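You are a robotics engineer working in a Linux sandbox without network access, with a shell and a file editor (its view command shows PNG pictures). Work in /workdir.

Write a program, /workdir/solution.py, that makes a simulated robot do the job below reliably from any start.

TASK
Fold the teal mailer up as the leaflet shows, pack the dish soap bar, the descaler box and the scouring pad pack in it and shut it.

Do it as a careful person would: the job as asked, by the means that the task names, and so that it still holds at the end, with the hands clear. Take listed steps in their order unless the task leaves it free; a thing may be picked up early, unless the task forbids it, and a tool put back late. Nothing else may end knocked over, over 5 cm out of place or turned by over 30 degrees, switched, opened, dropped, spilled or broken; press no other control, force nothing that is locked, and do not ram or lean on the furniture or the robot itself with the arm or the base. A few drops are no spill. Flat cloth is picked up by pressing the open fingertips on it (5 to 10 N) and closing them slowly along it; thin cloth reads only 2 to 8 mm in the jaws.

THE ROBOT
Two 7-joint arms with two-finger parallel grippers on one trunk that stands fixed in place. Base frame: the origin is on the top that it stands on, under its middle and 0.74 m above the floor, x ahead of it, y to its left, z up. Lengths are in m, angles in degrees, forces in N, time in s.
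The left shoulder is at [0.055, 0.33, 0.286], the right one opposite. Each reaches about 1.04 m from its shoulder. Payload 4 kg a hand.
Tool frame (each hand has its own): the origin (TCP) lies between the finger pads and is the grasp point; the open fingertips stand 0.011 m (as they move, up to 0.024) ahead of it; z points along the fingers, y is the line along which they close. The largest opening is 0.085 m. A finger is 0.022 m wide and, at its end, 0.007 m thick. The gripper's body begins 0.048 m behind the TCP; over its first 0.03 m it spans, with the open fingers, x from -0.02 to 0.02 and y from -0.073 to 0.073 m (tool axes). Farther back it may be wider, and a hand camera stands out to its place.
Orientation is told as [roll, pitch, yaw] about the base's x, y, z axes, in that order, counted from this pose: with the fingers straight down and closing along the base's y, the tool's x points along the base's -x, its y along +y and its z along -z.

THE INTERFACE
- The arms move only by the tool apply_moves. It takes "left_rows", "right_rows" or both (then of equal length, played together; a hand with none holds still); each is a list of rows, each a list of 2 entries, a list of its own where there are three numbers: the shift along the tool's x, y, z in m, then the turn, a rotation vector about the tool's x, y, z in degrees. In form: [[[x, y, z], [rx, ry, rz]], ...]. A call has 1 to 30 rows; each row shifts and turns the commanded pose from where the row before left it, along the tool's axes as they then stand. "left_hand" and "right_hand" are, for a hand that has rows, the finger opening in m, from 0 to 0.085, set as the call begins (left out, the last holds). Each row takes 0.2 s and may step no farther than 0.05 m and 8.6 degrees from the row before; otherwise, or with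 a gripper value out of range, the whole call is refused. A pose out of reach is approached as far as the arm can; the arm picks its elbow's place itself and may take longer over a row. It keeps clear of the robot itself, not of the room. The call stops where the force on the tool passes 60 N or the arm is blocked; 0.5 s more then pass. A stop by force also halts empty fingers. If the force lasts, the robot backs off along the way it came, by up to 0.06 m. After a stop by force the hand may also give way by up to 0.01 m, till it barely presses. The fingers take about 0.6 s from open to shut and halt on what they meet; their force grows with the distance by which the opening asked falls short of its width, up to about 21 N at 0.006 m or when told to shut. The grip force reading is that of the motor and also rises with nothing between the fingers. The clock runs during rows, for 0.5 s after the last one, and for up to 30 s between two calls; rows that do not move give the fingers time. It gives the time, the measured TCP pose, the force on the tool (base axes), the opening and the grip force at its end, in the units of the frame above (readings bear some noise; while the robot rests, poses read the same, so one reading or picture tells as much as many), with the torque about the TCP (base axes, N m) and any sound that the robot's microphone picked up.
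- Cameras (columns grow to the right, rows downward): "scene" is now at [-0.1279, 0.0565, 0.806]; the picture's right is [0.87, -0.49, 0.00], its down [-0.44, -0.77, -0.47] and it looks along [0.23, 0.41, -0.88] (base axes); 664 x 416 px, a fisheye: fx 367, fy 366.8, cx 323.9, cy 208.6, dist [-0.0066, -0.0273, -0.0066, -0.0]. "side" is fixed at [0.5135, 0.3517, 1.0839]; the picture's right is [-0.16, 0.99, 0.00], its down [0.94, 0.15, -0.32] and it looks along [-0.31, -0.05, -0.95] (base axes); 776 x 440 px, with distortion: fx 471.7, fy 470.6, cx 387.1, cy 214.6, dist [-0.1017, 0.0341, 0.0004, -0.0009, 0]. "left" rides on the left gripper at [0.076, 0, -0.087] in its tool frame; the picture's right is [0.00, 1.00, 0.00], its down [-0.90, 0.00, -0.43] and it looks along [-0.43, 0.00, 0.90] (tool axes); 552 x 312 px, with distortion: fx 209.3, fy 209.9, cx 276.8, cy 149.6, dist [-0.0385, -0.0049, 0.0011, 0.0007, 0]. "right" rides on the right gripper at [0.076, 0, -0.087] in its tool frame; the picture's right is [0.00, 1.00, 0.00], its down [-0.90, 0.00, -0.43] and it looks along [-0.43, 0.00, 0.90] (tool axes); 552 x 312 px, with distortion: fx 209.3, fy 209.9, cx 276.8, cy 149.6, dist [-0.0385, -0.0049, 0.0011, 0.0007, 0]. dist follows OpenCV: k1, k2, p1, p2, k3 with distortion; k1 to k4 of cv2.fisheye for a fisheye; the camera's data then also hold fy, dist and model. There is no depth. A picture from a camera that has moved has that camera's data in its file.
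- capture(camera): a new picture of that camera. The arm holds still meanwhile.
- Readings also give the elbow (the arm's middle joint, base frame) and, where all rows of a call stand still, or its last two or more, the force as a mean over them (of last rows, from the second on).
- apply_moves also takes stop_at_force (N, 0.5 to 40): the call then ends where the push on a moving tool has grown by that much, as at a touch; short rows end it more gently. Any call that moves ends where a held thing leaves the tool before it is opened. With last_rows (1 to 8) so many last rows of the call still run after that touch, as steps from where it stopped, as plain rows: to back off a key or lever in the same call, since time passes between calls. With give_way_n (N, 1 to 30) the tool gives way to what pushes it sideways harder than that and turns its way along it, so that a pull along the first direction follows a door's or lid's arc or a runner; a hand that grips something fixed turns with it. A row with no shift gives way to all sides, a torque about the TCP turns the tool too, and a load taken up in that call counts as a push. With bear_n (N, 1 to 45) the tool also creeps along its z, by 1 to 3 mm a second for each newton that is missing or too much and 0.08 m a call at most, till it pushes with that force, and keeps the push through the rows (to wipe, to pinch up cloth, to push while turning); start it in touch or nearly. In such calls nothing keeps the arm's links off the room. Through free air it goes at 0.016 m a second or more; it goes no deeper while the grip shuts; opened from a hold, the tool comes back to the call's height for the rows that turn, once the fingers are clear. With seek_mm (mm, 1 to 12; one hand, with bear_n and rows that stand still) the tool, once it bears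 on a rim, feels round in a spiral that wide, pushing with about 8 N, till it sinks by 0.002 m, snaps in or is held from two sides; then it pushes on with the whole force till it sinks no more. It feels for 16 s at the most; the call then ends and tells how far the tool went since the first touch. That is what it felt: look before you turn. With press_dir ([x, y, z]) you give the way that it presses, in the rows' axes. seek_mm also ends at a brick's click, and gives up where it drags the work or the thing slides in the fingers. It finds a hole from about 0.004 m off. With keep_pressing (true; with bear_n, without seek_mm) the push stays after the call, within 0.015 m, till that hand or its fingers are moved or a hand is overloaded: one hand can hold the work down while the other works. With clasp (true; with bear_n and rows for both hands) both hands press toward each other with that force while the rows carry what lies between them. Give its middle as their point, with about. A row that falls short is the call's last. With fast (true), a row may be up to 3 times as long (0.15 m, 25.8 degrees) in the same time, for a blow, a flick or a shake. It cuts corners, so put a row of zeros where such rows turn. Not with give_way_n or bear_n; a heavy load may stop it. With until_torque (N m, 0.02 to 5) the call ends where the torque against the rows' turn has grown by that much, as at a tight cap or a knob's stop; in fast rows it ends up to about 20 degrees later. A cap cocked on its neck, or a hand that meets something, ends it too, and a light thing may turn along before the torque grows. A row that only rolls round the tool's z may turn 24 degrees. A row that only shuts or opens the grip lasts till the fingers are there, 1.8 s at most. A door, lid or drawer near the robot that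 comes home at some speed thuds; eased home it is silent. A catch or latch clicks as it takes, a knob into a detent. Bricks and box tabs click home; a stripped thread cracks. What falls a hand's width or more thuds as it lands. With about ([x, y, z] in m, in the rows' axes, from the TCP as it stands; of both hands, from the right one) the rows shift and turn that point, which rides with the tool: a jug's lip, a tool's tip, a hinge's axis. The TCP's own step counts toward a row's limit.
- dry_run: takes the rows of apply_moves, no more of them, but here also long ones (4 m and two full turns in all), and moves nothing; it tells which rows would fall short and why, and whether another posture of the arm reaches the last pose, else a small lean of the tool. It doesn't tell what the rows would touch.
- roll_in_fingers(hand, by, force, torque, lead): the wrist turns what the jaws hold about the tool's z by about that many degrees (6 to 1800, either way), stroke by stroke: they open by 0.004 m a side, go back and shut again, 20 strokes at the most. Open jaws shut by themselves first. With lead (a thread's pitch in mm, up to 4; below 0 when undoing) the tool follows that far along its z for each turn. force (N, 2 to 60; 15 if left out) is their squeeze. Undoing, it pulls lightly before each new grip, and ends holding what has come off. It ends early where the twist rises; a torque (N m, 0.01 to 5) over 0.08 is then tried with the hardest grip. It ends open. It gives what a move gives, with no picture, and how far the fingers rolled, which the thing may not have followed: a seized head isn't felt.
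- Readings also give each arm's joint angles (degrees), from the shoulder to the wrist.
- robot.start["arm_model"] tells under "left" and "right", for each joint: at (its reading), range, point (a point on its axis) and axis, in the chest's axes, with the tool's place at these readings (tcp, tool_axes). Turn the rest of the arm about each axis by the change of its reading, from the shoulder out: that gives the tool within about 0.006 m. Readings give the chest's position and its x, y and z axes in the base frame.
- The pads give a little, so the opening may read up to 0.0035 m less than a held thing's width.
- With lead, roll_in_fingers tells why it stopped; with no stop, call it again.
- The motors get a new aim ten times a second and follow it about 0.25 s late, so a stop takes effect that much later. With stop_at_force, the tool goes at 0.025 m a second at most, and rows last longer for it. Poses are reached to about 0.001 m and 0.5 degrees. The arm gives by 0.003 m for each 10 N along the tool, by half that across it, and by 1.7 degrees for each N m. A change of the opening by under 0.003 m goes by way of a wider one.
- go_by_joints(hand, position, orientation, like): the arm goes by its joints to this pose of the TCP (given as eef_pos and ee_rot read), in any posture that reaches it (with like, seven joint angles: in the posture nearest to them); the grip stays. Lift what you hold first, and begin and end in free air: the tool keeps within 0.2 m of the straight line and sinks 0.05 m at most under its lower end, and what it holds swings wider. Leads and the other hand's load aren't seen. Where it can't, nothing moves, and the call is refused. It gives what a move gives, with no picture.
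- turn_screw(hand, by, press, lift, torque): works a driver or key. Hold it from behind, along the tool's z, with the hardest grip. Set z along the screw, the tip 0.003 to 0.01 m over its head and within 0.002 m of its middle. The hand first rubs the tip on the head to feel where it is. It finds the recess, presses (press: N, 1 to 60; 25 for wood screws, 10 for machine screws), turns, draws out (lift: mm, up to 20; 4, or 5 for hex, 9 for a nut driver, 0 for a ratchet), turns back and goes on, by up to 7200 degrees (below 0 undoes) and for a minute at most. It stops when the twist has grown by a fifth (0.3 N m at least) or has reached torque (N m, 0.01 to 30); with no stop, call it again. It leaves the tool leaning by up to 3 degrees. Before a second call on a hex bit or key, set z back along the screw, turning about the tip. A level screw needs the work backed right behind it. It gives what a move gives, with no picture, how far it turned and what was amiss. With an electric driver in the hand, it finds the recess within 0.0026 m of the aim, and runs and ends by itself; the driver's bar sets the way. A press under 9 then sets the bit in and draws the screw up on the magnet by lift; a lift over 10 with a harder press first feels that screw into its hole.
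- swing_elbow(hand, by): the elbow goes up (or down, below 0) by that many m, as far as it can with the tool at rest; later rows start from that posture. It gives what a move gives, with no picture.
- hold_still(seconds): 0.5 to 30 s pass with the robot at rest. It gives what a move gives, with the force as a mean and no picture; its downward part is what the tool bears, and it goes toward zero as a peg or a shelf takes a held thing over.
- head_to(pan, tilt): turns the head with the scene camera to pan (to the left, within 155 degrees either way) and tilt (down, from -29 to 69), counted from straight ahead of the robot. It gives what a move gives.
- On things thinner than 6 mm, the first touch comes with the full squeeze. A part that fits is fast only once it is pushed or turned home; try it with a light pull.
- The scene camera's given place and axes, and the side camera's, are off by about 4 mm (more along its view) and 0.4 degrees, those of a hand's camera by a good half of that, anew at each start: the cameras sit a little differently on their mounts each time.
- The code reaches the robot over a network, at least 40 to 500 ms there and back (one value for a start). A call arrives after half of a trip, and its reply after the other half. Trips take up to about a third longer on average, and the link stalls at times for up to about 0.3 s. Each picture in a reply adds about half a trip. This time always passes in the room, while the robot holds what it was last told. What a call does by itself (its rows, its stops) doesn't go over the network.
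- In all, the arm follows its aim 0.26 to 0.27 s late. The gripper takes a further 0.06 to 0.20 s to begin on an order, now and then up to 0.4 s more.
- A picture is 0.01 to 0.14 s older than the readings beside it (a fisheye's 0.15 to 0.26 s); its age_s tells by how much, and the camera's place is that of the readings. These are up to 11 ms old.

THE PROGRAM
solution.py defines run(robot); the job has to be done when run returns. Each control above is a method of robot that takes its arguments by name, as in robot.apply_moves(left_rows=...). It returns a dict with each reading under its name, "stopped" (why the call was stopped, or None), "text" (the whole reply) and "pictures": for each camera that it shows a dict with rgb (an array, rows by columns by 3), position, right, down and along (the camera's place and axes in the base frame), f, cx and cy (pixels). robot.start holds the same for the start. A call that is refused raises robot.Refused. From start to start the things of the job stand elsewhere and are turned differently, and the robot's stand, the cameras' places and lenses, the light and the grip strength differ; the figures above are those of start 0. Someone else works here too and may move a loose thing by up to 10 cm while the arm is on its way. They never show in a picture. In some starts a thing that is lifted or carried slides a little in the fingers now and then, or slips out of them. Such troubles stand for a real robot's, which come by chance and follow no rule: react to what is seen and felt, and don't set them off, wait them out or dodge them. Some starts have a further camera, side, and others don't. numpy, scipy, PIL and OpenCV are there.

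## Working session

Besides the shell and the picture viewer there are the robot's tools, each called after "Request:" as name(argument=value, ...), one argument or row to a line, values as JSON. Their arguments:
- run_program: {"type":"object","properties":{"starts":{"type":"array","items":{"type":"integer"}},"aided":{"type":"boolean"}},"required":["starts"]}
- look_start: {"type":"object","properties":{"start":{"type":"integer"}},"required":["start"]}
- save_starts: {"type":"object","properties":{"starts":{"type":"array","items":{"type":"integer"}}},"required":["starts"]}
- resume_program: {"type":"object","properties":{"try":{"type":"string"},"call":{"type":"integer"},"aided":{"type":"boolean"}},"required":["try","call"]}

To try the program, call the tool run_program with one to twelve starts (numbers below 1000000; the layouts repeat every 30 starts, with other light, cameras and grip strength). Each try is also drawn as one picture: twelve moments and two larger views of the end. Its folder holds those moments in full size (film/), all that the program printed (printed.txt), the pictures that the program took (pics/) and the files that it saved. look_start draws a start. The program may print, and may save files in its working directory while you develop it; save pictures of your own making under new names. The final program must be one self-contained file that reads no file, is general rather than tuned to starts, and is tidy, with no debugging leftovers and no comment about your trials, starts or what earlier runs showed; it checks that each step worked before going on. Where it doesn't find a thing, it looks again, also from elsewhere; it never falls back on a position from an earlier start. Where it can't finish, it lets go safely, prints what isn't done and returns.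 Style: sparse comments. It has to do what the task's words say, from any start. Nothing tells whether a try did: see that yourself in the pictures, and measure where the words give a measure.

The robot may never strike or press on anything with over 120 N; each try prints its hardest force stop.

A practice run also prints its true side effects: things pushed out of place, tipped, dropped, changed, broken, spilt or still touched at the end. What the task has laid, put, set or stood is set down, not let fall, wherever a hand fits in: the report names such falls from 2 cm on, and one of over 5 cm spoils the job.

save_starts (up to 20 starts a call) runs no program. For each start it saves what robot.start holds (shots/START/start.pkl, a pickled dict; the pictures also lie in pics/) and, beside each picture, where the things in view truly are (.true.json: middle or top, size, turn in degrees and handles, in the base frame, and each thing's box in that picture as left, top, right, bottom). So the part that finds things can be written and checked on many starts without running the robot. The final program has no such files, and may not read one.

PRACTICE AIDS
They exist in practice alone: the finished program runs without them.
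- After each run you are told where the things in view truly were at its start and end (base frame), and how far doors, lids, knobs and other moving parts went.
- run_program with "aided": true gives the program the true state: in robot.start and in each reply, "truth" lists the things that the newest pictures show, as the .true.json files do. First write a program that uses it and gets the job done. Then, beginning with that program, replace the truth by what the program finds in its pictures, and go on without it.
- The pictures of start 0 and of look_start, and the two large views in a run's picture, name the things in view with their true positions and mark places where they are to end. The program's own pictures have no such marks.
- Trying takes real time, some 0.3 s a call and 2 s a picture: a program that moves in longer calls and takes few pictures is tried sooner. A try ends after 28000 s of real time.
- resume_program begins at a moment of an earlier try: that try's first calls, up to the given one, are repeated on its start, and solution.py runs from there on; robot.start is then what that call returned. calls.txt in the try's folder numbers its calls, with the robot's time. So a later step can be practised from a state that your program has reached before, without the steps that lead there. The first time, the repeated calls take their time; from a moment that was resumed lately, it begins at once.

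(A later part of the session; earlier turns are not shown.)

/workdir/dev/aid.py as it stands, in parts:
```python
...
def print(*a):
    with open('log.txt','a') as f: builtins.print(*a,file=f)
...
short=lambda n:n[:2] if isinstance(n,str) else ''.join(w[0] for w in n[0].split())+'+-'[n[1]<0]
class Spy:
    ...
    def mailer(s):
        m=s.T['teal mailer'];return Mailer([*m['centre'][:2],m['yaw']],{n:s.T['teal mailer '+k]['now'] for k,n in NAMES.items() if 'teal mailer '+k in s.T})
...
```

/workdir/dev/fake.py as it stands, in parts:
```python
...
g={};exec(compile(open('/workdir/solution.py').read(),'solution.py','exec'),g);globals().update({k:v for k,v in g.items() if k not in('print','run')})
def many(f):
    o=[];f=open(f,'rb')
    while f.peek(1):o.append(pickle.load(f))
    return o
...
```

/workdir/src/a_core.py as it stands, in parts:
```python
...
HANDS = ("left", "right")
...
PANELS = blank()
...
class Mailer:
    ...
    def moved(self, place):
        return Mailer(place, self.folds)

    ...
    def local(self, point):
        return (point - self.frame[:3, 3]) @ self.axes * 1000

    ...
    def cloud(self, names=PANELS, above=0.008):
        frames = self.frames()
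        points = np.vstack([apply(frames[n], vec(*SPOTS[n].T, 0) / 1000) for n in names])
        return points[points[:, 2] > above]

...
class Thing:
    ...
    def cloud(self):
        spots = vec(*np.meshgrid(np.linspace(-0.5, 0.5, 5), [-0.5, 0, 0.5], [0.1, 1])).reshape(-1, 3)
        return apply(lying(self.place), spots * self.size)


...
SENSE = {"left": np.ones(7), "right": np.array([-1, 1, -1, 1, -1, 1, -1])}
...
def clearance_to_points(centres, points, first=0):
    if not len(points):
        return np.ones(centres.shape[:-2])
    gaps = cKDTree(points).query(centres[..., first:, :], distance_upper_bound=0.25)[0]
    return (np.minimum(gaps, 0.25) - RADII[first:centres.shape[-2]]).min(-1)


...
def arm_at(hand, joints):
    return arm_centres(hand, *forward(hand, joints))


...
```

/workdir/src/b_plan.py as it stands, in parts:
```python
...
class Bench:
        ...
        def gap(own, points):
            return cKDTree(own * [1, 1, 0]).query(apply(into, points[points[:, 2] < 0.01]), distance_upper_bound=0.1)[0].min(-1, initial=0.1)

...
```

Request:
run_program(
  starts=[33,34,49,55,59,30,39,51],
  aided=true,
)

```text
start 33: the program ran to its end; ended at 884 s after 481 calls; force stops 0; side effects: none; picture: runs/061_start33/film.png
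truly, at the start (base frame, m): teal mailer middle [0.344, -0.399, 0.002], turned 102.0 degrees; dish soap bar middle [0.196, 0.122, 0.009], turned 137.0 degrees; teal mailer inside top [0.34, -0.399, 0.003], turned 102.0 degrees; descaler box middle [0.27, 0.299, 0.008], turned 84.0 degrees; scouring pad pack middle [0.06, -0.121, 0.008], turned 62.0 degrees; teal mailer left inner wall middle [0.388, -0.603, 0.002], turned to 0.0 degrees (shut 90.0, open 0.0); teal mailer left wall top middle [0.38, -0.565, 0.002], turned to 0.0 degrees (shut 90.0, open 0.0); teal mailer left front ear middle [0.453, -0.491, 0.002], turned to -0.0 degrees (shut 90.0, open 0.0); teal mailer left outer wall middle [0.371, -0.526, 0.002], turned to -0.0 degrees (shut 90.0, open 0.0); teal mailer left back ear middle [0.282, -0.528, 0.002], turned to 0.0 degrees (shut 90.0, open 0.0); teal mailer front wall middle [0.431, -0.38, 0.002], turned to -0.0 degrees (shut 90.0, open 0.0); union nut middle [0.41, 0.07, 0.013], turned 92.0 degrees; teal mailer right inner wall middle [0.301, -0.194, 0.002], turned to 0.0 degrees (shut 90.0, open 0.0); teal mailer back wall middle [0.257, -0.417, 0.002], turned to -0.0 degrees (shut 90.0, open 0.0); teal mailer right front ear middle [0.406, -0.27, 0.002], turned to -0.0 degrees (shut 90.0, open 0.0); teal mailer left lid wing middle [0.195, -0.542, 0.002], turned to 0.0 degrees (shut 90.0, open 0.0)
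truly, at the end (base frame, m): teal mailer middle [0.42, -0.47, 0.002], turned -58.0 degrees; dish soap bar middle [0.196, 0.122, 0.009], turned 137.0 degrees; teal mailer inside top [0.424, -0.468, 0.003], turned -58.0 degrees; descaler box middle [0.27, 0.299, 0.008], turned 84.0 degrees; scouring pad pack middle [0.06, -0.121, 0.008], turned 62.0 degrees; teal mailer tuck flap middle [0.461, -0.445, 0.208], turned to -7.9 degrees (shut 90.0, open 0.0); teal mailer right inner wall middle [0.477, -0.56, 0.08], turned to 68.2 degrees (shut 90.0, open 0.0); teal mailer right lid wing middle [0.521, -0.535, 0.123], turned to 8.2 degrees (shut 90.0, open 0.0); teal mailer right wall top middle [0.494, -0.588, 0.062], turned to 37.1 degrees (shut 90.0, open 0.0); teal mailer lid middle [0.466, -0.441, 0.125], turned to 14.3 degrees (shut 90.0, open 0.0); teal mailer right front ear middle [0.441, -0.565, 0.039], turned to 86.8 degrees (shut 90.0, open 0.0); teal mailer front wall middle [0.373, -0.5, 0.038], turned to 84.8 degrees (shut 90.0, open 0.0); teal mailer right outer wall middle [0.482, -0.568, 0.03], turned to 51.3 degrees (shut 90.0, open 0.0); teal mailer right back ear middle [0.496, -0.527, 0.039], turned to 93.7 degrees (shut 90.0, open 0.0); union nut middle [0.41, 0.07, 0.013], turned 92.0 degrees; teal mailer back wall middle [0.468, -0.44, 0.038], turned to 83.3 degrees (shut 90.0, open 0.0)
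truly, parts that move: teal mailer left inner wall turns from 90 (shut) to 0 (open) degrees: 0 at the start, 0 to 0.4 on the way, 0.3 at the end; teal mailer left wall top turns from 90 (shut) to 0 (open) degrees: 0 at the start, 0 to 5 on the way, 0.7 at the end; teal mailer left front ear turns from 90 (shut) to 0 (open) degrees: -0 at the start, -30 to 157.2 on the way, 87.3 at the end; teal mailer left outer wall turns from 90 (shut) to 0 (open) degrees: -0 at the start, -4.8 to 5.6 on the way, 0.1 at the end; teal mailer left back ear turns from 90 (shut) to 0 (open) degrees: 0 at the start, -19.7 to 150.4 on the way, 83.1 at the end; teal mailer front wall turns from 90 (shut) to 0 (open) degrees: -0 at the start, -0 to 148 on the way, 84.8 at the end; teal mailer right inner wall turns from 90 (shut) to 0 (open) degrees: 0 at the start, 0 to 116.2 on the way, 68.2 at the end; teal mailer back wall turns from 90 (shut) to 0 (open) degrees: -0 at the start, -0 to 145.4 on the way, 83.3 at the end

start 34: the program ran to its end; ended at 1519 s after 926 calls; force stops 0; side effects: none; picture: runs/061_start34/film.png
truly, at the start (base frame, m): teal mailer middle [0.09, -0.136, 0.002], turned 31.0 degrees; dish soap bar middle [0.386, 0.326, 0.009], turned -128.0 degrees; teal mailer inside top [0.088, -0.132, 0.003], turned 31.0 degrees; descaler box middle [0.49, 0.139, 0.008], turned -50.0 degrees; scouring pad pack middle [0.241, 0.194, 0.008], turned 32.0 degrees; union nut middle [0.375, 0.007, 0.013], turned 47.0 degrees; teal mailer right inner wall middle [0.269, -0.028, 0.002], turned to 0.0 degrees (shut 90.0, open 0.0); teal mailer right wall top middle [0.235, -0.048, 0.002], turned to 0.0 degrees (shut 90.0, open 0.0); teal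 mailer right front ear middle [0.232, -0.153, 0.002], turned to -0.0 degrees (shut 90.0, open 0.0); teal mailer right outer wall middle [0.201, -0.069, 0.002], turned to -0.0 degrees (shut 90.0, open 0.0); teal mailer right back ear middle [0.142, -0.002, 0.002], turned to 0.0 degrees (shut 90.0, open 0.0); teal mailer front wall middle [0.135, -0.212, 0.002], turned to -0.0 degrees (shut 90.0, open 0.0)
truly, at the end (base frame, m): teal mailer middle [0.212, -0.034, 0.002], turned -149.0 degrees; dish soap bar middle [0.213, -0.035, 0.012], turned -58.0 degrees; teal mailer inside top [0.214, -0.038, 0.003], turned -149.0 degrees; descaler box middle [0.212, -0.034, 0.028], turned -58.0 degrees; scouring pad pack middle [0.213, -0.036, 0.044], turned 121.0 degrees; teal mailer left wall top middle [0.288, 0.013, 0.075], turned to 80.1 degrees (shut 90.0, open 0.0); teal mailer lid middle [0.212, -0.034, 0.072], turned to 91.5 degrees (shut 90.0, open 0.0); teal mailer back wall middle [0.239, -0.078, 0.038], turned to 91.0 degrees (shut 90.0, open 0.0); teal mailer left lid wing middle [0.283, 0.007, 0.045], turned to 89.2 degrees (shut 90.0, open 0.0); teal mailer left back ear middle [0.303, -0.012, 0.036], turned to 89.5 degrees (shut 90.0, open 0.0); teal mailer left inner wall middle [0.285, 0.011, 0.04], turned to 99.2 degrees (shut 90.0, open 0.0); teal mailer left outer wall middle [0.291, 0.015, 0.038], turned to 89.7 degrees (shut 90.0, open 0.0); teal mailer right wall top middle [0.135, -0.081, 0.075], turned to 78.7 degrees (shut 90.0, open 0.0); teal mailer left front ear middle [0.273, 0.038, 0.037], turned to 89.5 degrees (shut 90.0, open 0.0); union nut middle [0.375, 0.007, 0.013], turned 47.0 degrees; teal mailer right lid wing middle [0.142, -0.079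, 0.045], turned to 89.2 degrees (shut 90.0, open 0.0)
truly, parts that move: teal mailer right inner wall turns from 90 (shut) to 0 (open) degrees: 0 at the start, -4.6 to 120.3 on the way, 100.7 at the end; teal mailer right wall top turns from 90 (shut) to 0 (open) degrees: 0 at the start, -3.1 to 80.8 on the way, 78.7 at the end; teal mailer right front ear turns from 90 (shut) to 0 (open) degrees: -0 at the start, -27.9 to 159.4 on the way, 89.5 at the end; teal mailer right outer wall turns from 90 (shut) to 0 (open) degrees: -0 at the start, -0.2 to 90.3 on the way, 89.7 at the end; teal mailer right back ear turns from 90 (shut) to 0 (open) degrees: 0 at the start, -5.1 to 145.8 on the way, 89.5 at the end; teal mailer front wall turns from 90 (shut) to 0 (open) degrees: -0 at the start, -0 to 147.2 on the way, 89.2 at the end; teal mailer right lid wing turns from 90 (shut) to 0 (open) degrees: 0 at the start, 0 to 156.8 on the way, 89.2 at the end; teal mailer back wall turns from 90 (shut) to 0 (open) degrees: -0 at the start, -0.1 to 144.9 on the way, 91 at the end

start 49: the program ran to its end; ended at 1470 s after 821 calls; force stops 0; side effects: none; picture: runs/061_start49/film.png
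truly, at the start (base frame, m): teal mailer middle [0.219, -0.294, 0.002], turned 102.0 degrees; dish soap bar middle [0.022, 0.173, 0.009], turned 93.0 degrees; teal mailer inside top [0.215, -0.295, 0.003], turned 102.0 degrees; descaler box middle [0.234, 0.262, 0.008], turned -163.0 degrees; scouring pad pack middle [0.142, 0.171, 0.008], turned 172.0 degrees; union nut middle [0.31, 0.17, 0.013], turned 92.0 degrees; teal mailer front wall middle [0.305, -0.276, 0.002], turned to -0.0 degrees (shut 90.0, open 0.0); teal mailer left front ear middle [0.328, -0.386, 0.002], turned to -0.0 degrees (shut 90.0, open 0.0); teal mailer right front ear middle [0.28, -0.165, 0.002], turned to -0.0 degrees (shut 90.0, open 0.0); teal mailer left outer wall middle [0.246, -0.421, 0.002], turned to -0.0 degrees (shut 90.0, open 0.0); teal mailer right outer wall middle [0.191, -0.167, 0.002], turned to -0.0 degrees (shut 90.0, open 0.0); teal mailer left wall top middle [0.255, -0.46, 0.002], turned to 0.0 degrees (shut 90.0, open 0.0); teal mailer right wall top middle [0.182, -0.129, 0.002], turned to 0.0 degrees (shut 90.0, open 0.0); teal mailer back wall middle [0.131, -0.314, 0.002], turned to -0.0 degrees (shut 90.0, open 0.0); teal mailer left inner wall middle [0.263, -0.499, 0.002], turned to 0.0 degrees (shut 90.0, open 0.0); teal mailer right inner wall middle [0.174, -0.09, 0.002], turned to 0.0 degrees (shut 90.0, open 0.0)
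truly, at the end (base frame, m): teal mailer middle [0.314, -0.478, 0.002], turned 91.0 degrees; dish soap bar middle [0.025, 0.175, 0.009], turned 94.0 degrees; teal mailer inside top [0.31, -0.478, 0.003], turned 91.0 degrees; descaler box middle [0.234, 0.262, 0.008], turned -163.0 degrees; scouring pad pack middle [0.18, 0.1, 0.008], turned -180.0 degrees; teal mailer right lid wing middle [0.212, -0.373, 0.108], turned to 24.3 degrees (shut 90.0, open 0.0); teal mailer left lid wing middle [0.211, -0.589, 0.098], turned to -0.0 degrees (shut 90.0, open 0.0); teal mailer right wall top middle [0.313, -0.388, 0.075], turned to 80.1 degrees (shut 90.0, open 0.0); teal mailer tuck flap middle [0.17, -0.481, 0.155], turned to 72.0 degrees (shut 90.0, open 0.0); teal mailer left wall top middle [0.316, -0.568, 0.075], turned to 82.2 degrees (shut 90.0, open 0.0); teal mailer right back ear middle [0.279, -0.389, 0.039], turned to 89.4 degrees (shut 90.0, open 0.0); teal mailer right outer wall middle [0.313, -0.385, 0.038], turned to 89.7 degrees (shut 90.0, open 0.0); teal mailer right inner wall middle [0.313, -0.392, 0.04], turned to 99.2 degrees (shut 90.0, open 0.0); teal mailer lid middle [0.208, -0.48, 0.098], turned to -54.3 degrees (shut 90.0, open 0.0); teal mailer right front ear middle [0.342, -0.388, 0.037], turned to 89.5 degrees (shut 90.0, open 0.0); teal mailer left back ear middle [0.282, -0.569, 0.039], turned to 89.4 degrees (shut 90.0, open 0.0)
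truly, parts that move: teal mailer front wall turns from 90 (shut) to 0 (open) degrees: -0 at the start, -0 to 148.1 on the way, 90 at the end; teal mailer left front ear turns from 90 (shut) to 0 (open) degrees: -0 at the start, -30.5 to 157.1 on the way, 89.5 at the end; teal mailer right front ear turns from 90 (shut) to 0 (open) degrees: -0 at the start, -30.5 to 157.7 on the way, 89.5 at the end; teal mailer left outer wall turns from 90 (shut) to 0 (open) degrees: -0 at the start, -6.1 to 89.9 on the way, 89.7 at the end; teal mailer right outer wall turns from 90 (shut) to 0 (open) degrees: -0 at the start, -0 to 90.4 on the way, 89.7 at the end; teal mailer left wall top turns from 90 (shut) to 0 (open) degrees: 0 at the start, 0 to 84.4 on the way, 82.2 at the end; teal mailer right wall top turns from 90 (shut) to 0 (open) degrees: 0 at the start, -0.4 to 81.5 on the way, 80.1 at the end; teal mailer back wall turns from 90 (shut) to 0 (open) degrees: -0 at the start, -0 to 145.2 on the way, 82.8 at the end

start 55: the program ran to its end; ended at 1099 s after 568 calls; force stops 0; side effects: none; picture: runs/061_start55/film.png
truly, at the start (base frame, m): teal mailer middle [0.202, -0.039, 0.002], turned 139.0 degrees; dish soap bar middle [0.092, 0.584, 0.009], turned 5.0 degrees; teal mailer inside top [0.2, -0.042, 0.003], turned 139.0 degrees; descaler box middle [0.225, 0.489, 0.008], turned -155.0 degrees; scouring pad pack middle [0.084, 0.233, 0.008], turned -173.0 degrees; teal mailer left front ear middle [0.345, -0.046, 0.002], turned to -0.0 degrees (shut 90.0, open 0.0); teal mailer front wall middle [0.26, 0.028, 0.002], turned to -0.0 degrees (shut 90.0, open 0.0); teal mailer left outer wall middle [0.301, -0.124, 0.002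], turned to -0.0 degrees (shut 90.0, open 0.0); teal mailer left wall top middle [0.332, -0.15, 0.002], turned to 0.0 degrees (shut 90.0, open 0.0); teal mailer left inner wall middle [0.361, -0.175, 0.002], turned to 0.0 degrees (shut 90.0, open 0.0); teal mailer right front ear middle [0.173, 0.101, 0.002], turned to -0.0 degrees (shut 90.0, open 0.0); teal mailer left back ear middle [0.232, -0.179, 0.002], turned to 0.0 degrees (shut 90.0, open 0.0); union nut middle [0.31, 0.32, 0.013], turned 92.0 degrees; teal mailer back wall middle [0.145, -0.107, 0.002], turned to -0.0 degrees (shut 90.0, open 0.0); teal mailer right outer wall middle [0.104, 0.045, 0.002], turned to -0.0 degrees (shut 90.0, open 0.0); teal mailer right wall top middle [0.073, 0.071, 0.002], turned to 0.0 degrees (shut 90.0, open 0.0)
truly, at the end (base frame, m): teal mailer middle [0.213, -0.065, 0.002], turned 157.0 degrees; dish soap bar middle [0.092, 0.584, 0.009], turned 5.0 degrees; teal mailer inside top [0.212, -0.069, 0.003], turned 157.0 degrees; descaler box middle [0.225, 0.489, 0.008], turned -155.0 degrees; scouring pad pack middle [0.084, 0.233, 0.008], turned -173.0 degrees; teal mailer tuck flap middle [0.179, -0.144, 0.205], turned to -8.6 degrees (shut 90.0, open 0.0); teal mailer left lid wing middle [0.283, -0.179, 0.121], turned to 0.0 degrees (shut 90.0, open 0.0); teal mailer lid middle [0.183, -0.135, 0.122], turned to 13.9 degrees (shut 90.0, open 0.0); teal mailer left front ear middle [0.309, -0.072, 0.038], turned to 87.8 degrees (shut 90.0, open 0.0); teal mailer left back ear middle [0.282, -0.139, 0.042], turned to 83.9 degrees (shut 90.0, open 0.0); teal mailer front wall middle [0.235, -0.014, 0.038], turned to 85.1 degrees (shut 90.0, open 0.0); teal mailer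 right lid wing middle [0.084, -0.089, 0.122], turned to 7.0 degrees (shut 90.0, open 0.0); teal mailer back wall middle [0.188, -0.123, 0.037], turned to 73.0 degrees (shut 90.0, open 0.0); teal mailer right inner wall middle [0.116, -0.023, 0.08], turned to 67.3 degrees (shut 90.0, open 0.0); teal mailer left outer wall middle [0.333, -0.117, 0.002], turned to 0.0 degrees (shut 90.0, open 0.0); teal mailer left wall top middle [0.369, -0.133, 0.002], turned to 0.3 degrees (shut 90.0, open 0.0)
truly, parts that move: teal mailer left front ear turns from 90 (shut) to 0 (open) degrees: -0 at the start, -32.1 to 157.3 on the way, 87.8 at the end; teal mailer front wall turns from 90 (shut) to 0 (open) degrees: -0 at the start, -0 to 148.5 on the way, 85.1 at the end; teal mailer left outer wall turns from 90 (shut) to 0 (open) degrees: -0 at the start, -5.2 to 6.6 on the way, 0 at the end; teal mailer left wall top turns from 90 (shut) to 0 (open) degrees: 0 at the start, 0 to 5.3 on the way, 0.3 at the end; teal mailer left inner wall turns from 90 (shut) to 0 (open) degrees: 0 at the start, -0.1 to 0 on the way, -0.1 at the end; teal mailer right front ear turns from 90 (shut) to 0 (open) degrees: -0 at the start, -32.1 to 162.3 on the way, 87.4 at the end; teal mailer left back ear turns from 90 (shut) to 0 (open) degrees: 0 at the start, -19.2 to 150.7 on the way, 83.9 at the end; teal mailer back wall turns from 90 (shut) to 0 (open) degrees: -0 at the start, -0 to 145.1 on the way, 73 at the end

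start 59: the program ran to its end; ended at 860 s after 526 calls; force stops 0; side effects: none; picture: runs/061_start59/film.png
truly, at the start (base frame, m): teal mailer middle [0.244, -0.182, 0.002], turned 80.0 degrees; dish soap bar middle [0.152, 0.531, 0.009], turned -152.0 degrees; teal mailer inside top [0.24, -0.182, 0.003], turned 80.0 degrees; descaler box middle [0.275, 0.366, 0.008], turned 33.0 degrees; scouring pad pack middle [0.04, 0.232, 0.008], turned 11.0 degrees; teal mailer right inner wall middle [0.28, 0.023, 0.002], turned to 0.0 degrees (shut 90.0, open 0.0); teal mailer right wall top middle [0.273, -0.015, 0.002], turned to 0.0 degrees (shut 90.0, open 0.0); teal mailer right front ear middle [0.35, -0.086, 0.002], turned to -0.0 degrees (shut 90.0, open 0.0); teal mailer right outer wall middle [0.266, -0.054, 0.002], turned to -0.0 degrees (shut 90.0, open 0.0); union nut middle [0.31, 0.22, 0.013], turned 92.0 degrees; teal mailer right back ear middle [0.177, -0.056, 0.002], turned to 0.0 degrees (shut 90.0, open 0.0); teal mailer front wall middle [0.332, -0.198, 0.002], turned to -0.0 degrees (shut 90.0, open 0.0); teal mailer right lid wing middle [0.09, -0.045, 0.002], turned to 0.0 degrees (shut 90.0, open 0.0); teal mailer back wall middle [0.156, -0.167, 0.002], turned to -0.0 degrees (shut 90.0, open 0.0); teal mailer left front ear middle [0.311, -0.309, 0.002], turned to -0.0 degrees (shut 90.0, open 0.0); teal mailer lid middle [0.07, -0.152, 0.002], turned to -0.0 degrees (shut 90.0, open 0.0)
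truly, at the end (base frame, m): teal mailer middle [0.314, -0.014, 0.002], turned 113.0 degrees; dish soap bar middle [0.152, 0.531, 0.009], turned -152.0 degrees; teal mailer inside top [0.311, -0.016, 0.003], turned 113.0 degrees; descaler box middle [0.275, 0.366, 0.008], turned 33.0 degrees; scouring pad pack middle [0.04, 0.232, 0.008], turned 11.0 degrees; teal mailer tuck flap middle [0.278, -0.03, 0.207], turned to -10.0 degrees (shut 90.0, open 0.0); teal mailer right lid wing middle [0.23, 0.068, 0.123], turned to 9.0 degrees (shut 90.0, open 0.0); teal mailer right inner wall middle [0.273, 0.084, 0.08], turned to 69.1 degrees (shut 90.0, open 0.0); teal mailer lid middle [0.269, -0.034, 0.124], turned to 15.9 degrees (shut 90.0, open 0.0); teal mailer right wall top middle [0.26, 0.114, 0.062], turned to 36.1 degrees (shut 90.0, open 0.0); teal mailer right front ear middle [0.31, 0.083, 0.039], turned to 86.1 degrees (shut 90.0, open 0.0); teal mailer front wall middle [0.367, 0.008, 0.037], turned to 82.7 degrees (shut 90.0, open 0.0); teal mailer right outer wall middle [0.269, 0.093, 0.03], turned to 51.2 degrees (shut 90.0, open 0.0); teal mailer right back ear middle [0.25, 0.055, 0.039], turned to 90.9 degrees (shut 90.0, open 0.0); union nut middle [0.31, 0.22, 0.013], turned 92.0 degrees; teal mailer left lid wing middle [0.311, -0.134, 0.123], turned to 0.1 degrees (shut 90.0, open 0.0)
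truly, parts that move: teal mailer right inner wall turns from 90 (shut) to 0 (open) degrees: 0 at the start, 0 to 116.1 on the way, 69.1 at the end; teal mailer right wall top turns from 90 (shut) to 0 (open) degrees: 0 at the start, 0 to 69.2 on the way, 36.1 at the end; teal mailer right front ear turns from 90 (shut) to 0 (open) degrees: -0 at the start, -27.9 to 158.7 on the way, 86.1 at the end; teal mailer right outer wall turns from 90 (shut) to 0 (open) degrees: -0 at the start, -0.1 to 90.2 on the way, 51.2 at the end; teal mailer right back ear turns from 90 (shut) to 0 (open) degrees: 0 at the start, -19.3 to 154.8 on the way, 90.9 at the end; teal mailer front wall turns from 90 (shut) to 0 (open) degrees: -0 at the start, -0 to 147.3 on the way, 82.7 at the end; teal mailer right lid wing turns from 90 (shut) to 0 (open) degrees: 0 at the start, 0 to 10.7 on the way, 9 at the end; teal mailer back wall turns from 90 (shut) to 0 (open) degrees: -0 at the start, -0 to 145.2 on the way, 84.8 at the end

start 30: the program ran to its end; ended at 1428 s after 849 calls; force stops 0; side effects: none; picture: runs/061_start30/film.png
truly, at the start (base frame, m): teal mailer middle [0.239, 0.064, 0.002], turned 125.0 degrees; dish soap bar middle [0.245, 0.519, 0.009], turned 129.0 degrees; teal mailer inside top [0.236, 0.062, 0.003], turned 125.0 degrees; descaler box middle [0.227, 0.669, 0.008], turned -24.0 degrees; scouring pad pack middle [0.09, 0.58, 0.008], turned -140.0 degrees; teal mailer left front ear middle [0.375, 0.02, 0.002], turned to -0.0 degrees (shut 90.0, open 0.0); teal mailer left outer wall middle [0.313, -0.043, 0.002], turned to -0.0 degrees (shut 90.0, open 0.0); teal mailer left wall top middle [0.335, -0.076, 0.002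], turned to 0.0 degrees (shut 90.0, open 0.0); teal mailer front wall middle [0.312, 0.114, 0.002], turned to -0.0 degrees (shut 90.0, open 0.0); teal mailer left inner wall middle [0.358, -0.108, 0.002], turned to 0.0 degrees (shut 90.0, open 0.0); teal mailer left back ear middle [0.231, -0.079, 0.002], turned to 0.0 degrees (shut 90.0, open 0.0); teal mailer back wall middle [0.166, 0.013, 0.002], turned to -0.0 degrees (shut 90.0, open 0.0); teal mailer right front ear middle [0.247, 0.207, 0.002], turned to -0.0 degrees (shut 90.0, open 0.0); teal mailer right outer wall middle [0.165, 0.171, 0.002], turned to -0.0 degrees (shut 90.0, open 0.0); teal mailer left lid wing middle [0.156, -0.126, 0.002], turned to 0.0 degrees (shut 90.0, open 0.0); teal mailer right back ear middle [0.103, 0.107, 0.002], turned to 0.0 degrees (shut 90.0, open 0.0)
truly, at the end (base frame, m): teal mailer middle [0.277, 0.095, 0.002], turned 147.0 degrees; dish soap bar middle [0.245, 0.519, 0.009], turned 129.0 degrees; teal mailer inside top [0.275, 0.092, 0.003], turned 147.0 degrees; descaler box middle [0.227, 0.669, 0.008], turned -24.0 degrees; scouring pad pack middle [0.09, 0.58, 0.008], turned -140.0 degrees; teal mailer tuck flap middle [0.199, -0.026, 0.187], turned to -11.5 degrees (shut 90.0, open 0.0); teal mailer left lid wing middle [0.313, -0.05, 0.114], turned to 0.1 degrees (shut 90.0, open 0.0); teal mailer lid middle [0.221, 0.009, 0.115], turned to -1.1 degrees (shut 90.0, open 0.0); teal mailer left inner wall middle [0.368, 0.037, 0.079], turned to 67.6 degrees (shut 90.0, open 0.0); teal mailer left wall top middle [0.395, 0.019, 0.061], turned to 37.8 degrees (shut 90.0, open 0.0); teal mailer left back ear middle [0.33, 0.007, 0.043], turned to 82.3 degrees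 (shut 90.0, open 0.0); teal mailer left front ear middle [0.371, 0.073, 0.039], turned to 86.9 degrees (shut 90.0, open 0.0); teal mailer left outer wall middle [0.375, 0.032, 0.03], turned to 49.9 degrees (shut 90.0, open 0.0); teal mailer right lid wing middle [0.13, 0.068, 0.114], turned to -0.2 degrees (shut 90.0, open 0.0); teal mailer back wall middle [0.24, 0.039, 0.035], turned to 66.3 degrees (shut 90.0, open 0.0); teal mailer front wall middle [0.307, 0.142, 0.038], turned to 84.3 degrees (shut 90.0, open 0.0)
truly, parts that move: teal mailer left front ear turns from 90 (shut) to 0 (open) degrees: -0 at the start, -30.2 to 157.6 on the way, 86.9 at the end; teal mailer left outer wall turns from 90 (shut) to 0 (open) degrees: -0 at the start, -3.5 to 90.1 on the way, 49.9 at the end; teal mailer left wall top turns from 90 (shut) to 0 (open) degrees: 0 at the start, 0 to 69 on the way, 37.8 at the end; teal mailer front wall turns from 90 (shut) to 0 (open) degrees: -0 at the start, -0 to 148.1 on the way, 84.3 at the end; teal mailer left inner wall turns from 90 (shut) to 0 (open) degrees: 0 at the start, 0 to 114.7 on the way, 67.6 at the end; teal mailer left back ear turns from 90 (shut) to 0 (open) degrees: 0 at the start, -22.1 to 149 on the way, 82.3 at the end; teal mailer back wall turns from 90 (shut) to 0 (open) degrees: -0 at the start, -0 to 146.5 on the way, 66.3 at the end; teal mailer right front ear turns from 90 (shut) to 0 (open) degrees: -0 at the start, -30.2 to 158.4 on the way, 87.8 at the end

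start 39: the program ran to its end; ended at 1344 s after 792 calls; force stops 0; side effects: none; picture: runs/061_start39/film.png
truly, at the start (base frame, m): teal mailer middle [0.146, -0.139, 0.002], turned 16.0 degrees; dish soap bar middle [0.303, 0.407, 0.009], turned -90.0 degrees; teal mailer inside top [0.145, -0.135, 0.003], turned 16.0 degrees; descaler box middle [0.695, 0.262, 0.008], turned 111.0 degrees; scouring pad pack middle [0.388, 0.316, 0.008], turned -56.0 degrees; teal mailer right front ear middle [0.279, -0.193, 0.002], turned to -0.0 degrees (shut 90.0, open 0.0); teal mailer right inner wall middle [0.348, -0.082, 0.002], turned to 0.0 degrees (shut 90.0, open 0.0); teal mailer right wall top middle [0.31, -0.093, 0.002], turned to 0.0 degrees (shut 90.0, open 0.0); teal mailer right outer wall middle [0.271, -0.104, 0.002], turned to -0.0 degrees (shut 90.0, open 0.0); teal mailer front wall middle [0.171, -0.225, 0.002], turned to -0.0 degrees (shut 90.0, open 0.0)
truly, at the end (base frame, m): teal mailer middle [0.352, 0.082, 0.002], turned 153.0 degrees; dish soap bar middle [0.352, 0.08, 0.012], turned 63.0 degrees; teal mailer inside top [0.35, 0.078, 0.003], turned 153.0 degrees; descaler box middle [0.352, 0.08, 0.028], turned 63.0 degrees; scouring pad pack middle [0.353, 0.08, 0.044], turned 62.0 degrees; teal mailer left wall top middle [0.432, 0.041, 0.075], turned to 79.8 degrees (shut 90.0, open 0.0); teal mailer lid middle [0.352, 0.081, 0.072], turned to 91.7 degrees (shut 90.0, open 0.0); teal mailer left lid wing middle [0.424, 0.042, 0.045], turned to 89.2 degrees (shut 90.0, open 0.0); teal mailer left inner wall middle [0.429, 0.042, 0.04], turned to 99.5 degrees (shut 90.0, open 0.0); teal mailer left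 front ear middle [0.446, 0.067, 0.037], turned to 89.5 degrees (shut 90.0, open 0.0); teal mailer left outer wall middle [0.435, 0.039, 0.038], turned to 89.7 degrees (shut 90.0, open 0.0); teal mailer front wall middle [0.376, 0.129, 0.038], turned to 89.4 degrees (shut 90.0, open 0.0); teal mailer left back ear middle [0.419, 0.015, 0.036], turned to 89.5 degrees (shut 90.0, open 0.0); teal mailer tuck flap middle [0.375, 0.126, 0.037], turned to 88.0 degrees (shut 90.0, open 0.0); teal mailer right wall top middle [0.272, 0.123, 0.075], turned to 80.4 degrees (shut 90.0, open 0.0); teal mailer back wall middle [0.328, 0.036, 0.038], turned to 90.9 degrees (shut 90.0, open 0.0)
truly, parts that move: teal mailer right front ear turns from 90 (shut) to 0 (open) degrees: -0 at the start, -28.5 to 157.8 on the way, 89.5 at the end; teal mailer right inner wall turns from 90 (shut) to 0 (open) degrees: 0 at the start, 0 to 119.7 on the way, 98.9 at the end; teal mailer right wall top turns from 90 (shut) to 0 (open) degrees: 0 at the start, 0 to 82.4 on the way, 80.4 at the end; teal mailer right outer wall turns from 90 (shut) to 0 (open) degrees: -0 at the start, -1.2 to 90.3 on the way, 89.7 at the end; teal mailer front wall turns from 90 (shut) to 0 (open) degrees: -0 at the start, -0 to 147.6 on the way, 89.4 at the end; teal mailer right back ear turns from 90 (shut) to 0 (open) degrees: 0 at the start, -20 to 148.3 on the way, 89.5 at the end; teal mailer right lid wing turns from 90 (shut) to 0 (open) degrees: 0 at the start, 0 to 159.3 on the way, 89.2 at the end; teal mailer back wall turns from 90 (shut) to 0 (open) degrees: -0 at the start, -0 to 145.5 on the way, 90.9 at the end

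start 51: the program ran to its end; ended at 963 s after 494 calls; force stops 0; side effects: none; picture: runs/061_start51/film.png
truly, at the start (base frame, m): teal mailer middle [0.26, -0.245, 0.002], turned 99.0 degrees; dish soap bar middle [0.245, 0.291, 0.009], turned 48.0 degrees; teal mailer inside top [0.256, -0.245, 0.003], turned 99.0 degrees; descaler box middle [0.269, 0.174, 0.008], turned 153.0 degrees; scouring pad pack middle [0.101, -0.006, 0.008], turned -87.0 degrees; union nut middle [0.36, 0.07, 0.013], turned 92.0 degrees; teal mailer right front ear middle [0.328, -0.118, 0.002], turned to -0.0 degrees (shut 90.0, open 0.0); teal mailer right inner wall middle [0.226, -0.038, 0.002], turned to 0.0 degrees (shut 90.0, open 0.0); teal mailer right wall top middle [0.233, -0.077, 0.002], turned to 0.0 degrees (shut 90.0, open 0.0); teal mailer front wall middle [0.348, -0.23, 0.002], turned to -0.0 degrees (shut 90.0, open 0.0); teal mailer left front ear middle [0.365, -0.342, 0.002], turned to -0.0 degrees (shut 90.0, open 0.0); teal mailer right outer wall middle [0.239, -0.116, 0.002], turned to -0.0 degrees (shut 90.0, open 0.0); teal mailer left outer wall middle [0.282, -0.373, 0.002], turned to -0.0 degrees (shut 90.0, open 0.0); teal mailer left wall top middle [0.288, -0.412, 0.002], turned to 0.0 degrees (shut 90.0, open 0.0); teal mailer left inner wall middle [0.295, -0.451, 0.002], turned to 0.0 degrees (shut 90.0, open 0.0); teal mailer right back ear middle [0.155, -0.147, 0.002], turned to 0.0 degrees (shut 90.0, open 0.0)
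truly, at the end (base frame, m): teal mailer middle [0.356, -0.434, 0.002], turned -51.0 degrees; dish soap bar middle [0.245, 0.291, 0.009], turned 48.0 degrees; teal mailer inside top [0.359, -0.432, 0.003], turned -51.0 degrees; descaler box middle [0.269, 0.174, 0.008], turned 153.0 degrees; scouring pad pack middle [0.101, -0.006, 0.008], turned -87.0 degrees; teal mailer tuck flap middle [0.387, -0.409, 0.207], turned to -9.1 degrees (shut 90.0, open 0.0); teal mailer right lid wing middle [0.456, -0.493, 0.122], turned to 17.8 degrees (shut 90.0, open 0.0); teal mailer right inner wall middle [0.422, -0.517, 0.079], turned to 68.5 degrees (shut 90.0, open 0.0); teal mailer right wall top middle [0.442, -0.543, 0.062], turned to 37.5 degrees (shut 90.0, open 0.0); teal mailer lid middle [0.395, -0.403, 0.124], turned to 14.8 degrees (shut 90.0, open 0.0); teal mailer right front ear middle [0.386, -0.526, 0.039], turned to 88.6 degrees (shut 90.0, open 0.0); teal mailer right outer wall middle [0.428, -0.525, 0.03], turned to 51.2 degrees (shut 90.0, open 0.0); teal mailer front wall middle [0.312, -0.47, 0.038], turned to 83.9 degrees (shut 90.0, open 0.0); teal mailer right back ear middle [0.438, -0.486, 0.038], turned to 84.7 degrees (shut 90.0, open 0.0); teal mailer back wall middle [0.399, -0.4, 0.038], turned to 85.2 degrees (shut 90.0, open 0.0); teal mailer left lid wing middle [0.327, -0.318, 0.124], turned to 0.1 degrees (shut 90.0, open 0.0)
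truly, parts that move: teal mailer right front ear turns from 90 (shut) to 0 (open) degrees: -0 at the start, -27.3 to 157.5 on the way, 88.6 at the end; teal mailer right inner wall turns from 90 (shut) to 0 (open) degrees: 0 at the start, 0 to 115.1 on the way, 68.5 at the end; teal mailer right wall top turns from 90 (shut) to 0 (open) degrees: 0 at the start, 0 to 72.7 on the way, 37.5 at the end; teal mailer front wall turns from 90 (shut) to 0 (open) degrees: -0 at the start, -0 to 146.7 on the way, 83.9 at the end; teal mailer left front ear turns from 90 (shut) to 0 (open) degrees: -0 at the start, -27.3 to 158.8 on the way, 89 at the end; teal mailer right outer wall turns from 90 (shut) to 0 (open) degrees: -0 at the start, -0.6 to 90.3 on the way, 51.2 at the end; teal mailer left outer wall turns from 90 (shut) to 0 (open) degrees: -0 at the start, -8 to 6.5 on the way, 0 at the end; teal mailer left wall top turns from 90 (shut) to 0 (open) degrees: 0 at the start, 0 to 7.1 on the way, 0.3 at the end
```

```bash
cd /workdir; for s in 33 59 51 55 30 34 39 49; do echo "## $s"; dev/lg $s 1,300 | grep -v '^carry\|^set_up' | awk '/^buckled/{print} /== locking/{k++;n=0} k==1&&n++<9' | sed -E 's/ #[0-9]+ t[0-9]+//;s/ M[-0-9,]+//;s/ l[-0-9.,]+ R[-0-9.,]+//' | cut -c1-90 | tr '\n' ';'; echo; done
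```

```text
## 33
buckled ba=67 li=35 tu=-12 be-=-1 s-=0 t-=2;== locking a side; see ba=82 w+=8 s+=48;g17.9 z9.7 ba=80 fe+=90 be+=90 s+=90 t+=63 i+=114;g9.3 z9.6 i+=116;g9.3 z8.6 t+=67 i+=113;g9.3 z8.0 t+=72 i+=108; see fe+=88 be+=88 s+=83 t+=41 i+=69;== folding the ears in; see fr=85 be+=82 s+=51 t+=39;
## 59
buckled ba=67 li=39 tu=-15 be-=-1 s-=0 t-=2;== locking a side; see ba=84 w+=9;g17.7 z9.7 ba=80 fe+=90 be+=90 s+=90 t+=62 i+=113;g9.2 z9.5 t+=64 i+=116;g9.2 z9.1 ;g9.2 z8.5 t+=69 i+=111; see fe+=88 be+=87 s+=82 t+=39 i+=69;== folding the ears in; see fr=82 be+=82 s+=51 t+=37;
## 51
buckled ba=68 li=36 tu=-13 be-=-1 s-=0 t-=2;== locking a side; see ba=73; see ba=81 w+=17 i+=52;g18.2 z9.5 be+=90 s+=90 t+=64 i+=112;g9.2 z9.4 i+=115;g9.2 z8.7 t+=68 i+=112;g9.2 z7.9 t+=73 i+=108; see be+=88 s+=84 t+=40 i+=68;== folding the ears in;
## 55
buckled ba=68 li=35 tu=-13 be-=-1 s-=0 t-=3;== locking a side; see ba=84 s+=48;g17.9 z9.3 ba=80 be+=90 s+=90 t+=66 i+=110;g9.2 z9.1 i+=113;g9.2 z9.0 t+=68;g9.2 z8.4 t+=71 i+=109; see fe+=89 be+=87 s+=81 t+=40 i+=67;== folding the ears in; see fr=85 be+=82 s+=51;
## 30
buckled ba=83 li=11 tu=-4 be-=-1 s-=0 t-=2;== locking a side; see ba=79 s+=48;g18.0 z10.3 fe+=90 be+=90 s+=90 t+=54 i+=121;g9.1 z10.1 t+=58;g9.1 z9.7 ;g9.1 z8.8 t+=61 i+=119; see fe+=88 be+=88 s+=84 t+=34 i+=72;== folding the ears in; see fr=84 ba=77 be+=83 s+=51;
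## 34
buckled ba=88 li=37 tu=-13 be-=-1 s-=0 t-=2;== locking a side; see fr=83 ba=70 tu=-7; see fr=90 ba=68 w+=52 t+=45 i+=45; see tilt1 ba=78 li=13 w+=26 s+=43;g18.4 z10.5 fe+=90 be+=90 w+=32 s+=90 t+=61 i+=113;g9.7 z10.1 t+=59 i+=120;g9.1 z9.8 ;g9.1 z8.9 t+=62 i+=118; see tilt1 fe+=88 be+=80 s+=51 t+=42 i+=70;
## 39
buckled ba=66 li=35 tu=-10 be-=-1 s-=0 t-=1;== locking a side; see ba=84 w+=8 s+=49;g18.4 z10.3 ba=79 fe+=90 be+=90 s+=90 t+=56 i+=118;g9.5 z9.9 t+=60 i+=120;g9.0 z9.3 i+=118;g9.9 z8.8 t+=64 i+=116; see fe+=88 be+=87 s+=51 t+=34 i+=71; see be+=82; see ba=85;
## 49
buckled ba=66 li=40 tu=-15 be-=-1 s-=0 t-=2;== locking a side; see fr=84; see fr=90 ba=66 w+=54; see ba=76 w+=24 s+=41 t+=32 i+=50;g18.2 z10.6 fe+=90 be+=90 s+=90 t+=51 i+=121;g11.5 z10.4 t+=54 i+=124;g10.7 z10.2 t+=56; see fe+=88 be+=79 s+=52 t+=35 i+=74; see ba=81 s+=47;
```

```bash
cd /workdir && for s in 34 49; do dev/lg $s 1,300 | awk '/== locking/{k++;n=0} k==1&&n++<7' | cut -c1-110; done; cat > dev/gap.py <<'E'
# dev/gap.py START t0 t1: nearest gap of each arm to each panel at the readings
import sys;sys.path.insert(0,'/workdir/dev');a=sys.argv[1:];sys.argv=['x']
from fake import *
d=sorted(glob.glob('/workdir/runs/*_start'+a[0]))[-1];R=many(d+'/readings.pkl');L=many(d+'/looks.pkl')
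l=[l for l in L if l['reading']['time_s']>=float(a[2])-1][0];l0=[l for l in L if l['reading']['time_s']<=float(a[1])+1][-1]
def M(l):S=Spy.__new__(Spy);S.T=l['truth'];return Spy.mailer(S)
m=M(l0).moved(M(l).place)
for r in R:
    if float(a[1])<=r['time_s']<=float(a[2]):
        o=[]
        for h in HANDS:
            c=arm_at(h,SENSE[h]*r[h+'_joint angles']);g={short(n):clearance_to_points(c,m.cloud([n])) for n in PANELS};k=min(g,key=g.get)
            o+=[h[0],*np.round(m.local(c[0])).astype(int),k,round(float(g[k])*1e3)]
        print(r['time_s'],*o)
E
```

```text
== locking a side
carry left 30 [ 0.245 -0.039 -37. ]
 see #292 t496 M120,-163,-169 fr=83 ba=70 tu=-7
set_up r 245 -39 -397 [1, 0] 0.024 (([-45., -52., 62.]), ([-0., -0.]), 180)
 see #307 t534 M243,-38,-37 fr=90 ba=68 w+=52 t+=45 i+=45
 see #317 t549 M244,-39,-37 tilt1 ba=78 li=13 w+=26 s+=43
g18.4 z10.5 #322 t562 l3.0,0.0,-0.1 R-3.6,-0.2,5.2 M244,-39,-37 fe+=90 be+=90 w+=32 s+=90 t+=61 i+=113
== locking a side
carry right 4 [ 0.317 -0.221 415. ]
 see #274 t493 M317,-196,79 fr=84
set_up l 317 -221 55 [1, 0] 0.03 (([-45., -52., 62.]), ([-0., -0.]), 180)
 see #289 t522 M315,-222,55 fr=90 ba=66 w+=54
 see #302 t546 M315,-222,55 ba=76 w+=24 s+=41 t+=32 i+=50
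g18.2 z10.6 #307 t560 l-3.1,-0.4,5.1 R3.2,0.1,0.4 M316,-221,55 fe+=90 be+=90 s+=90 t+=51 i+=121
```

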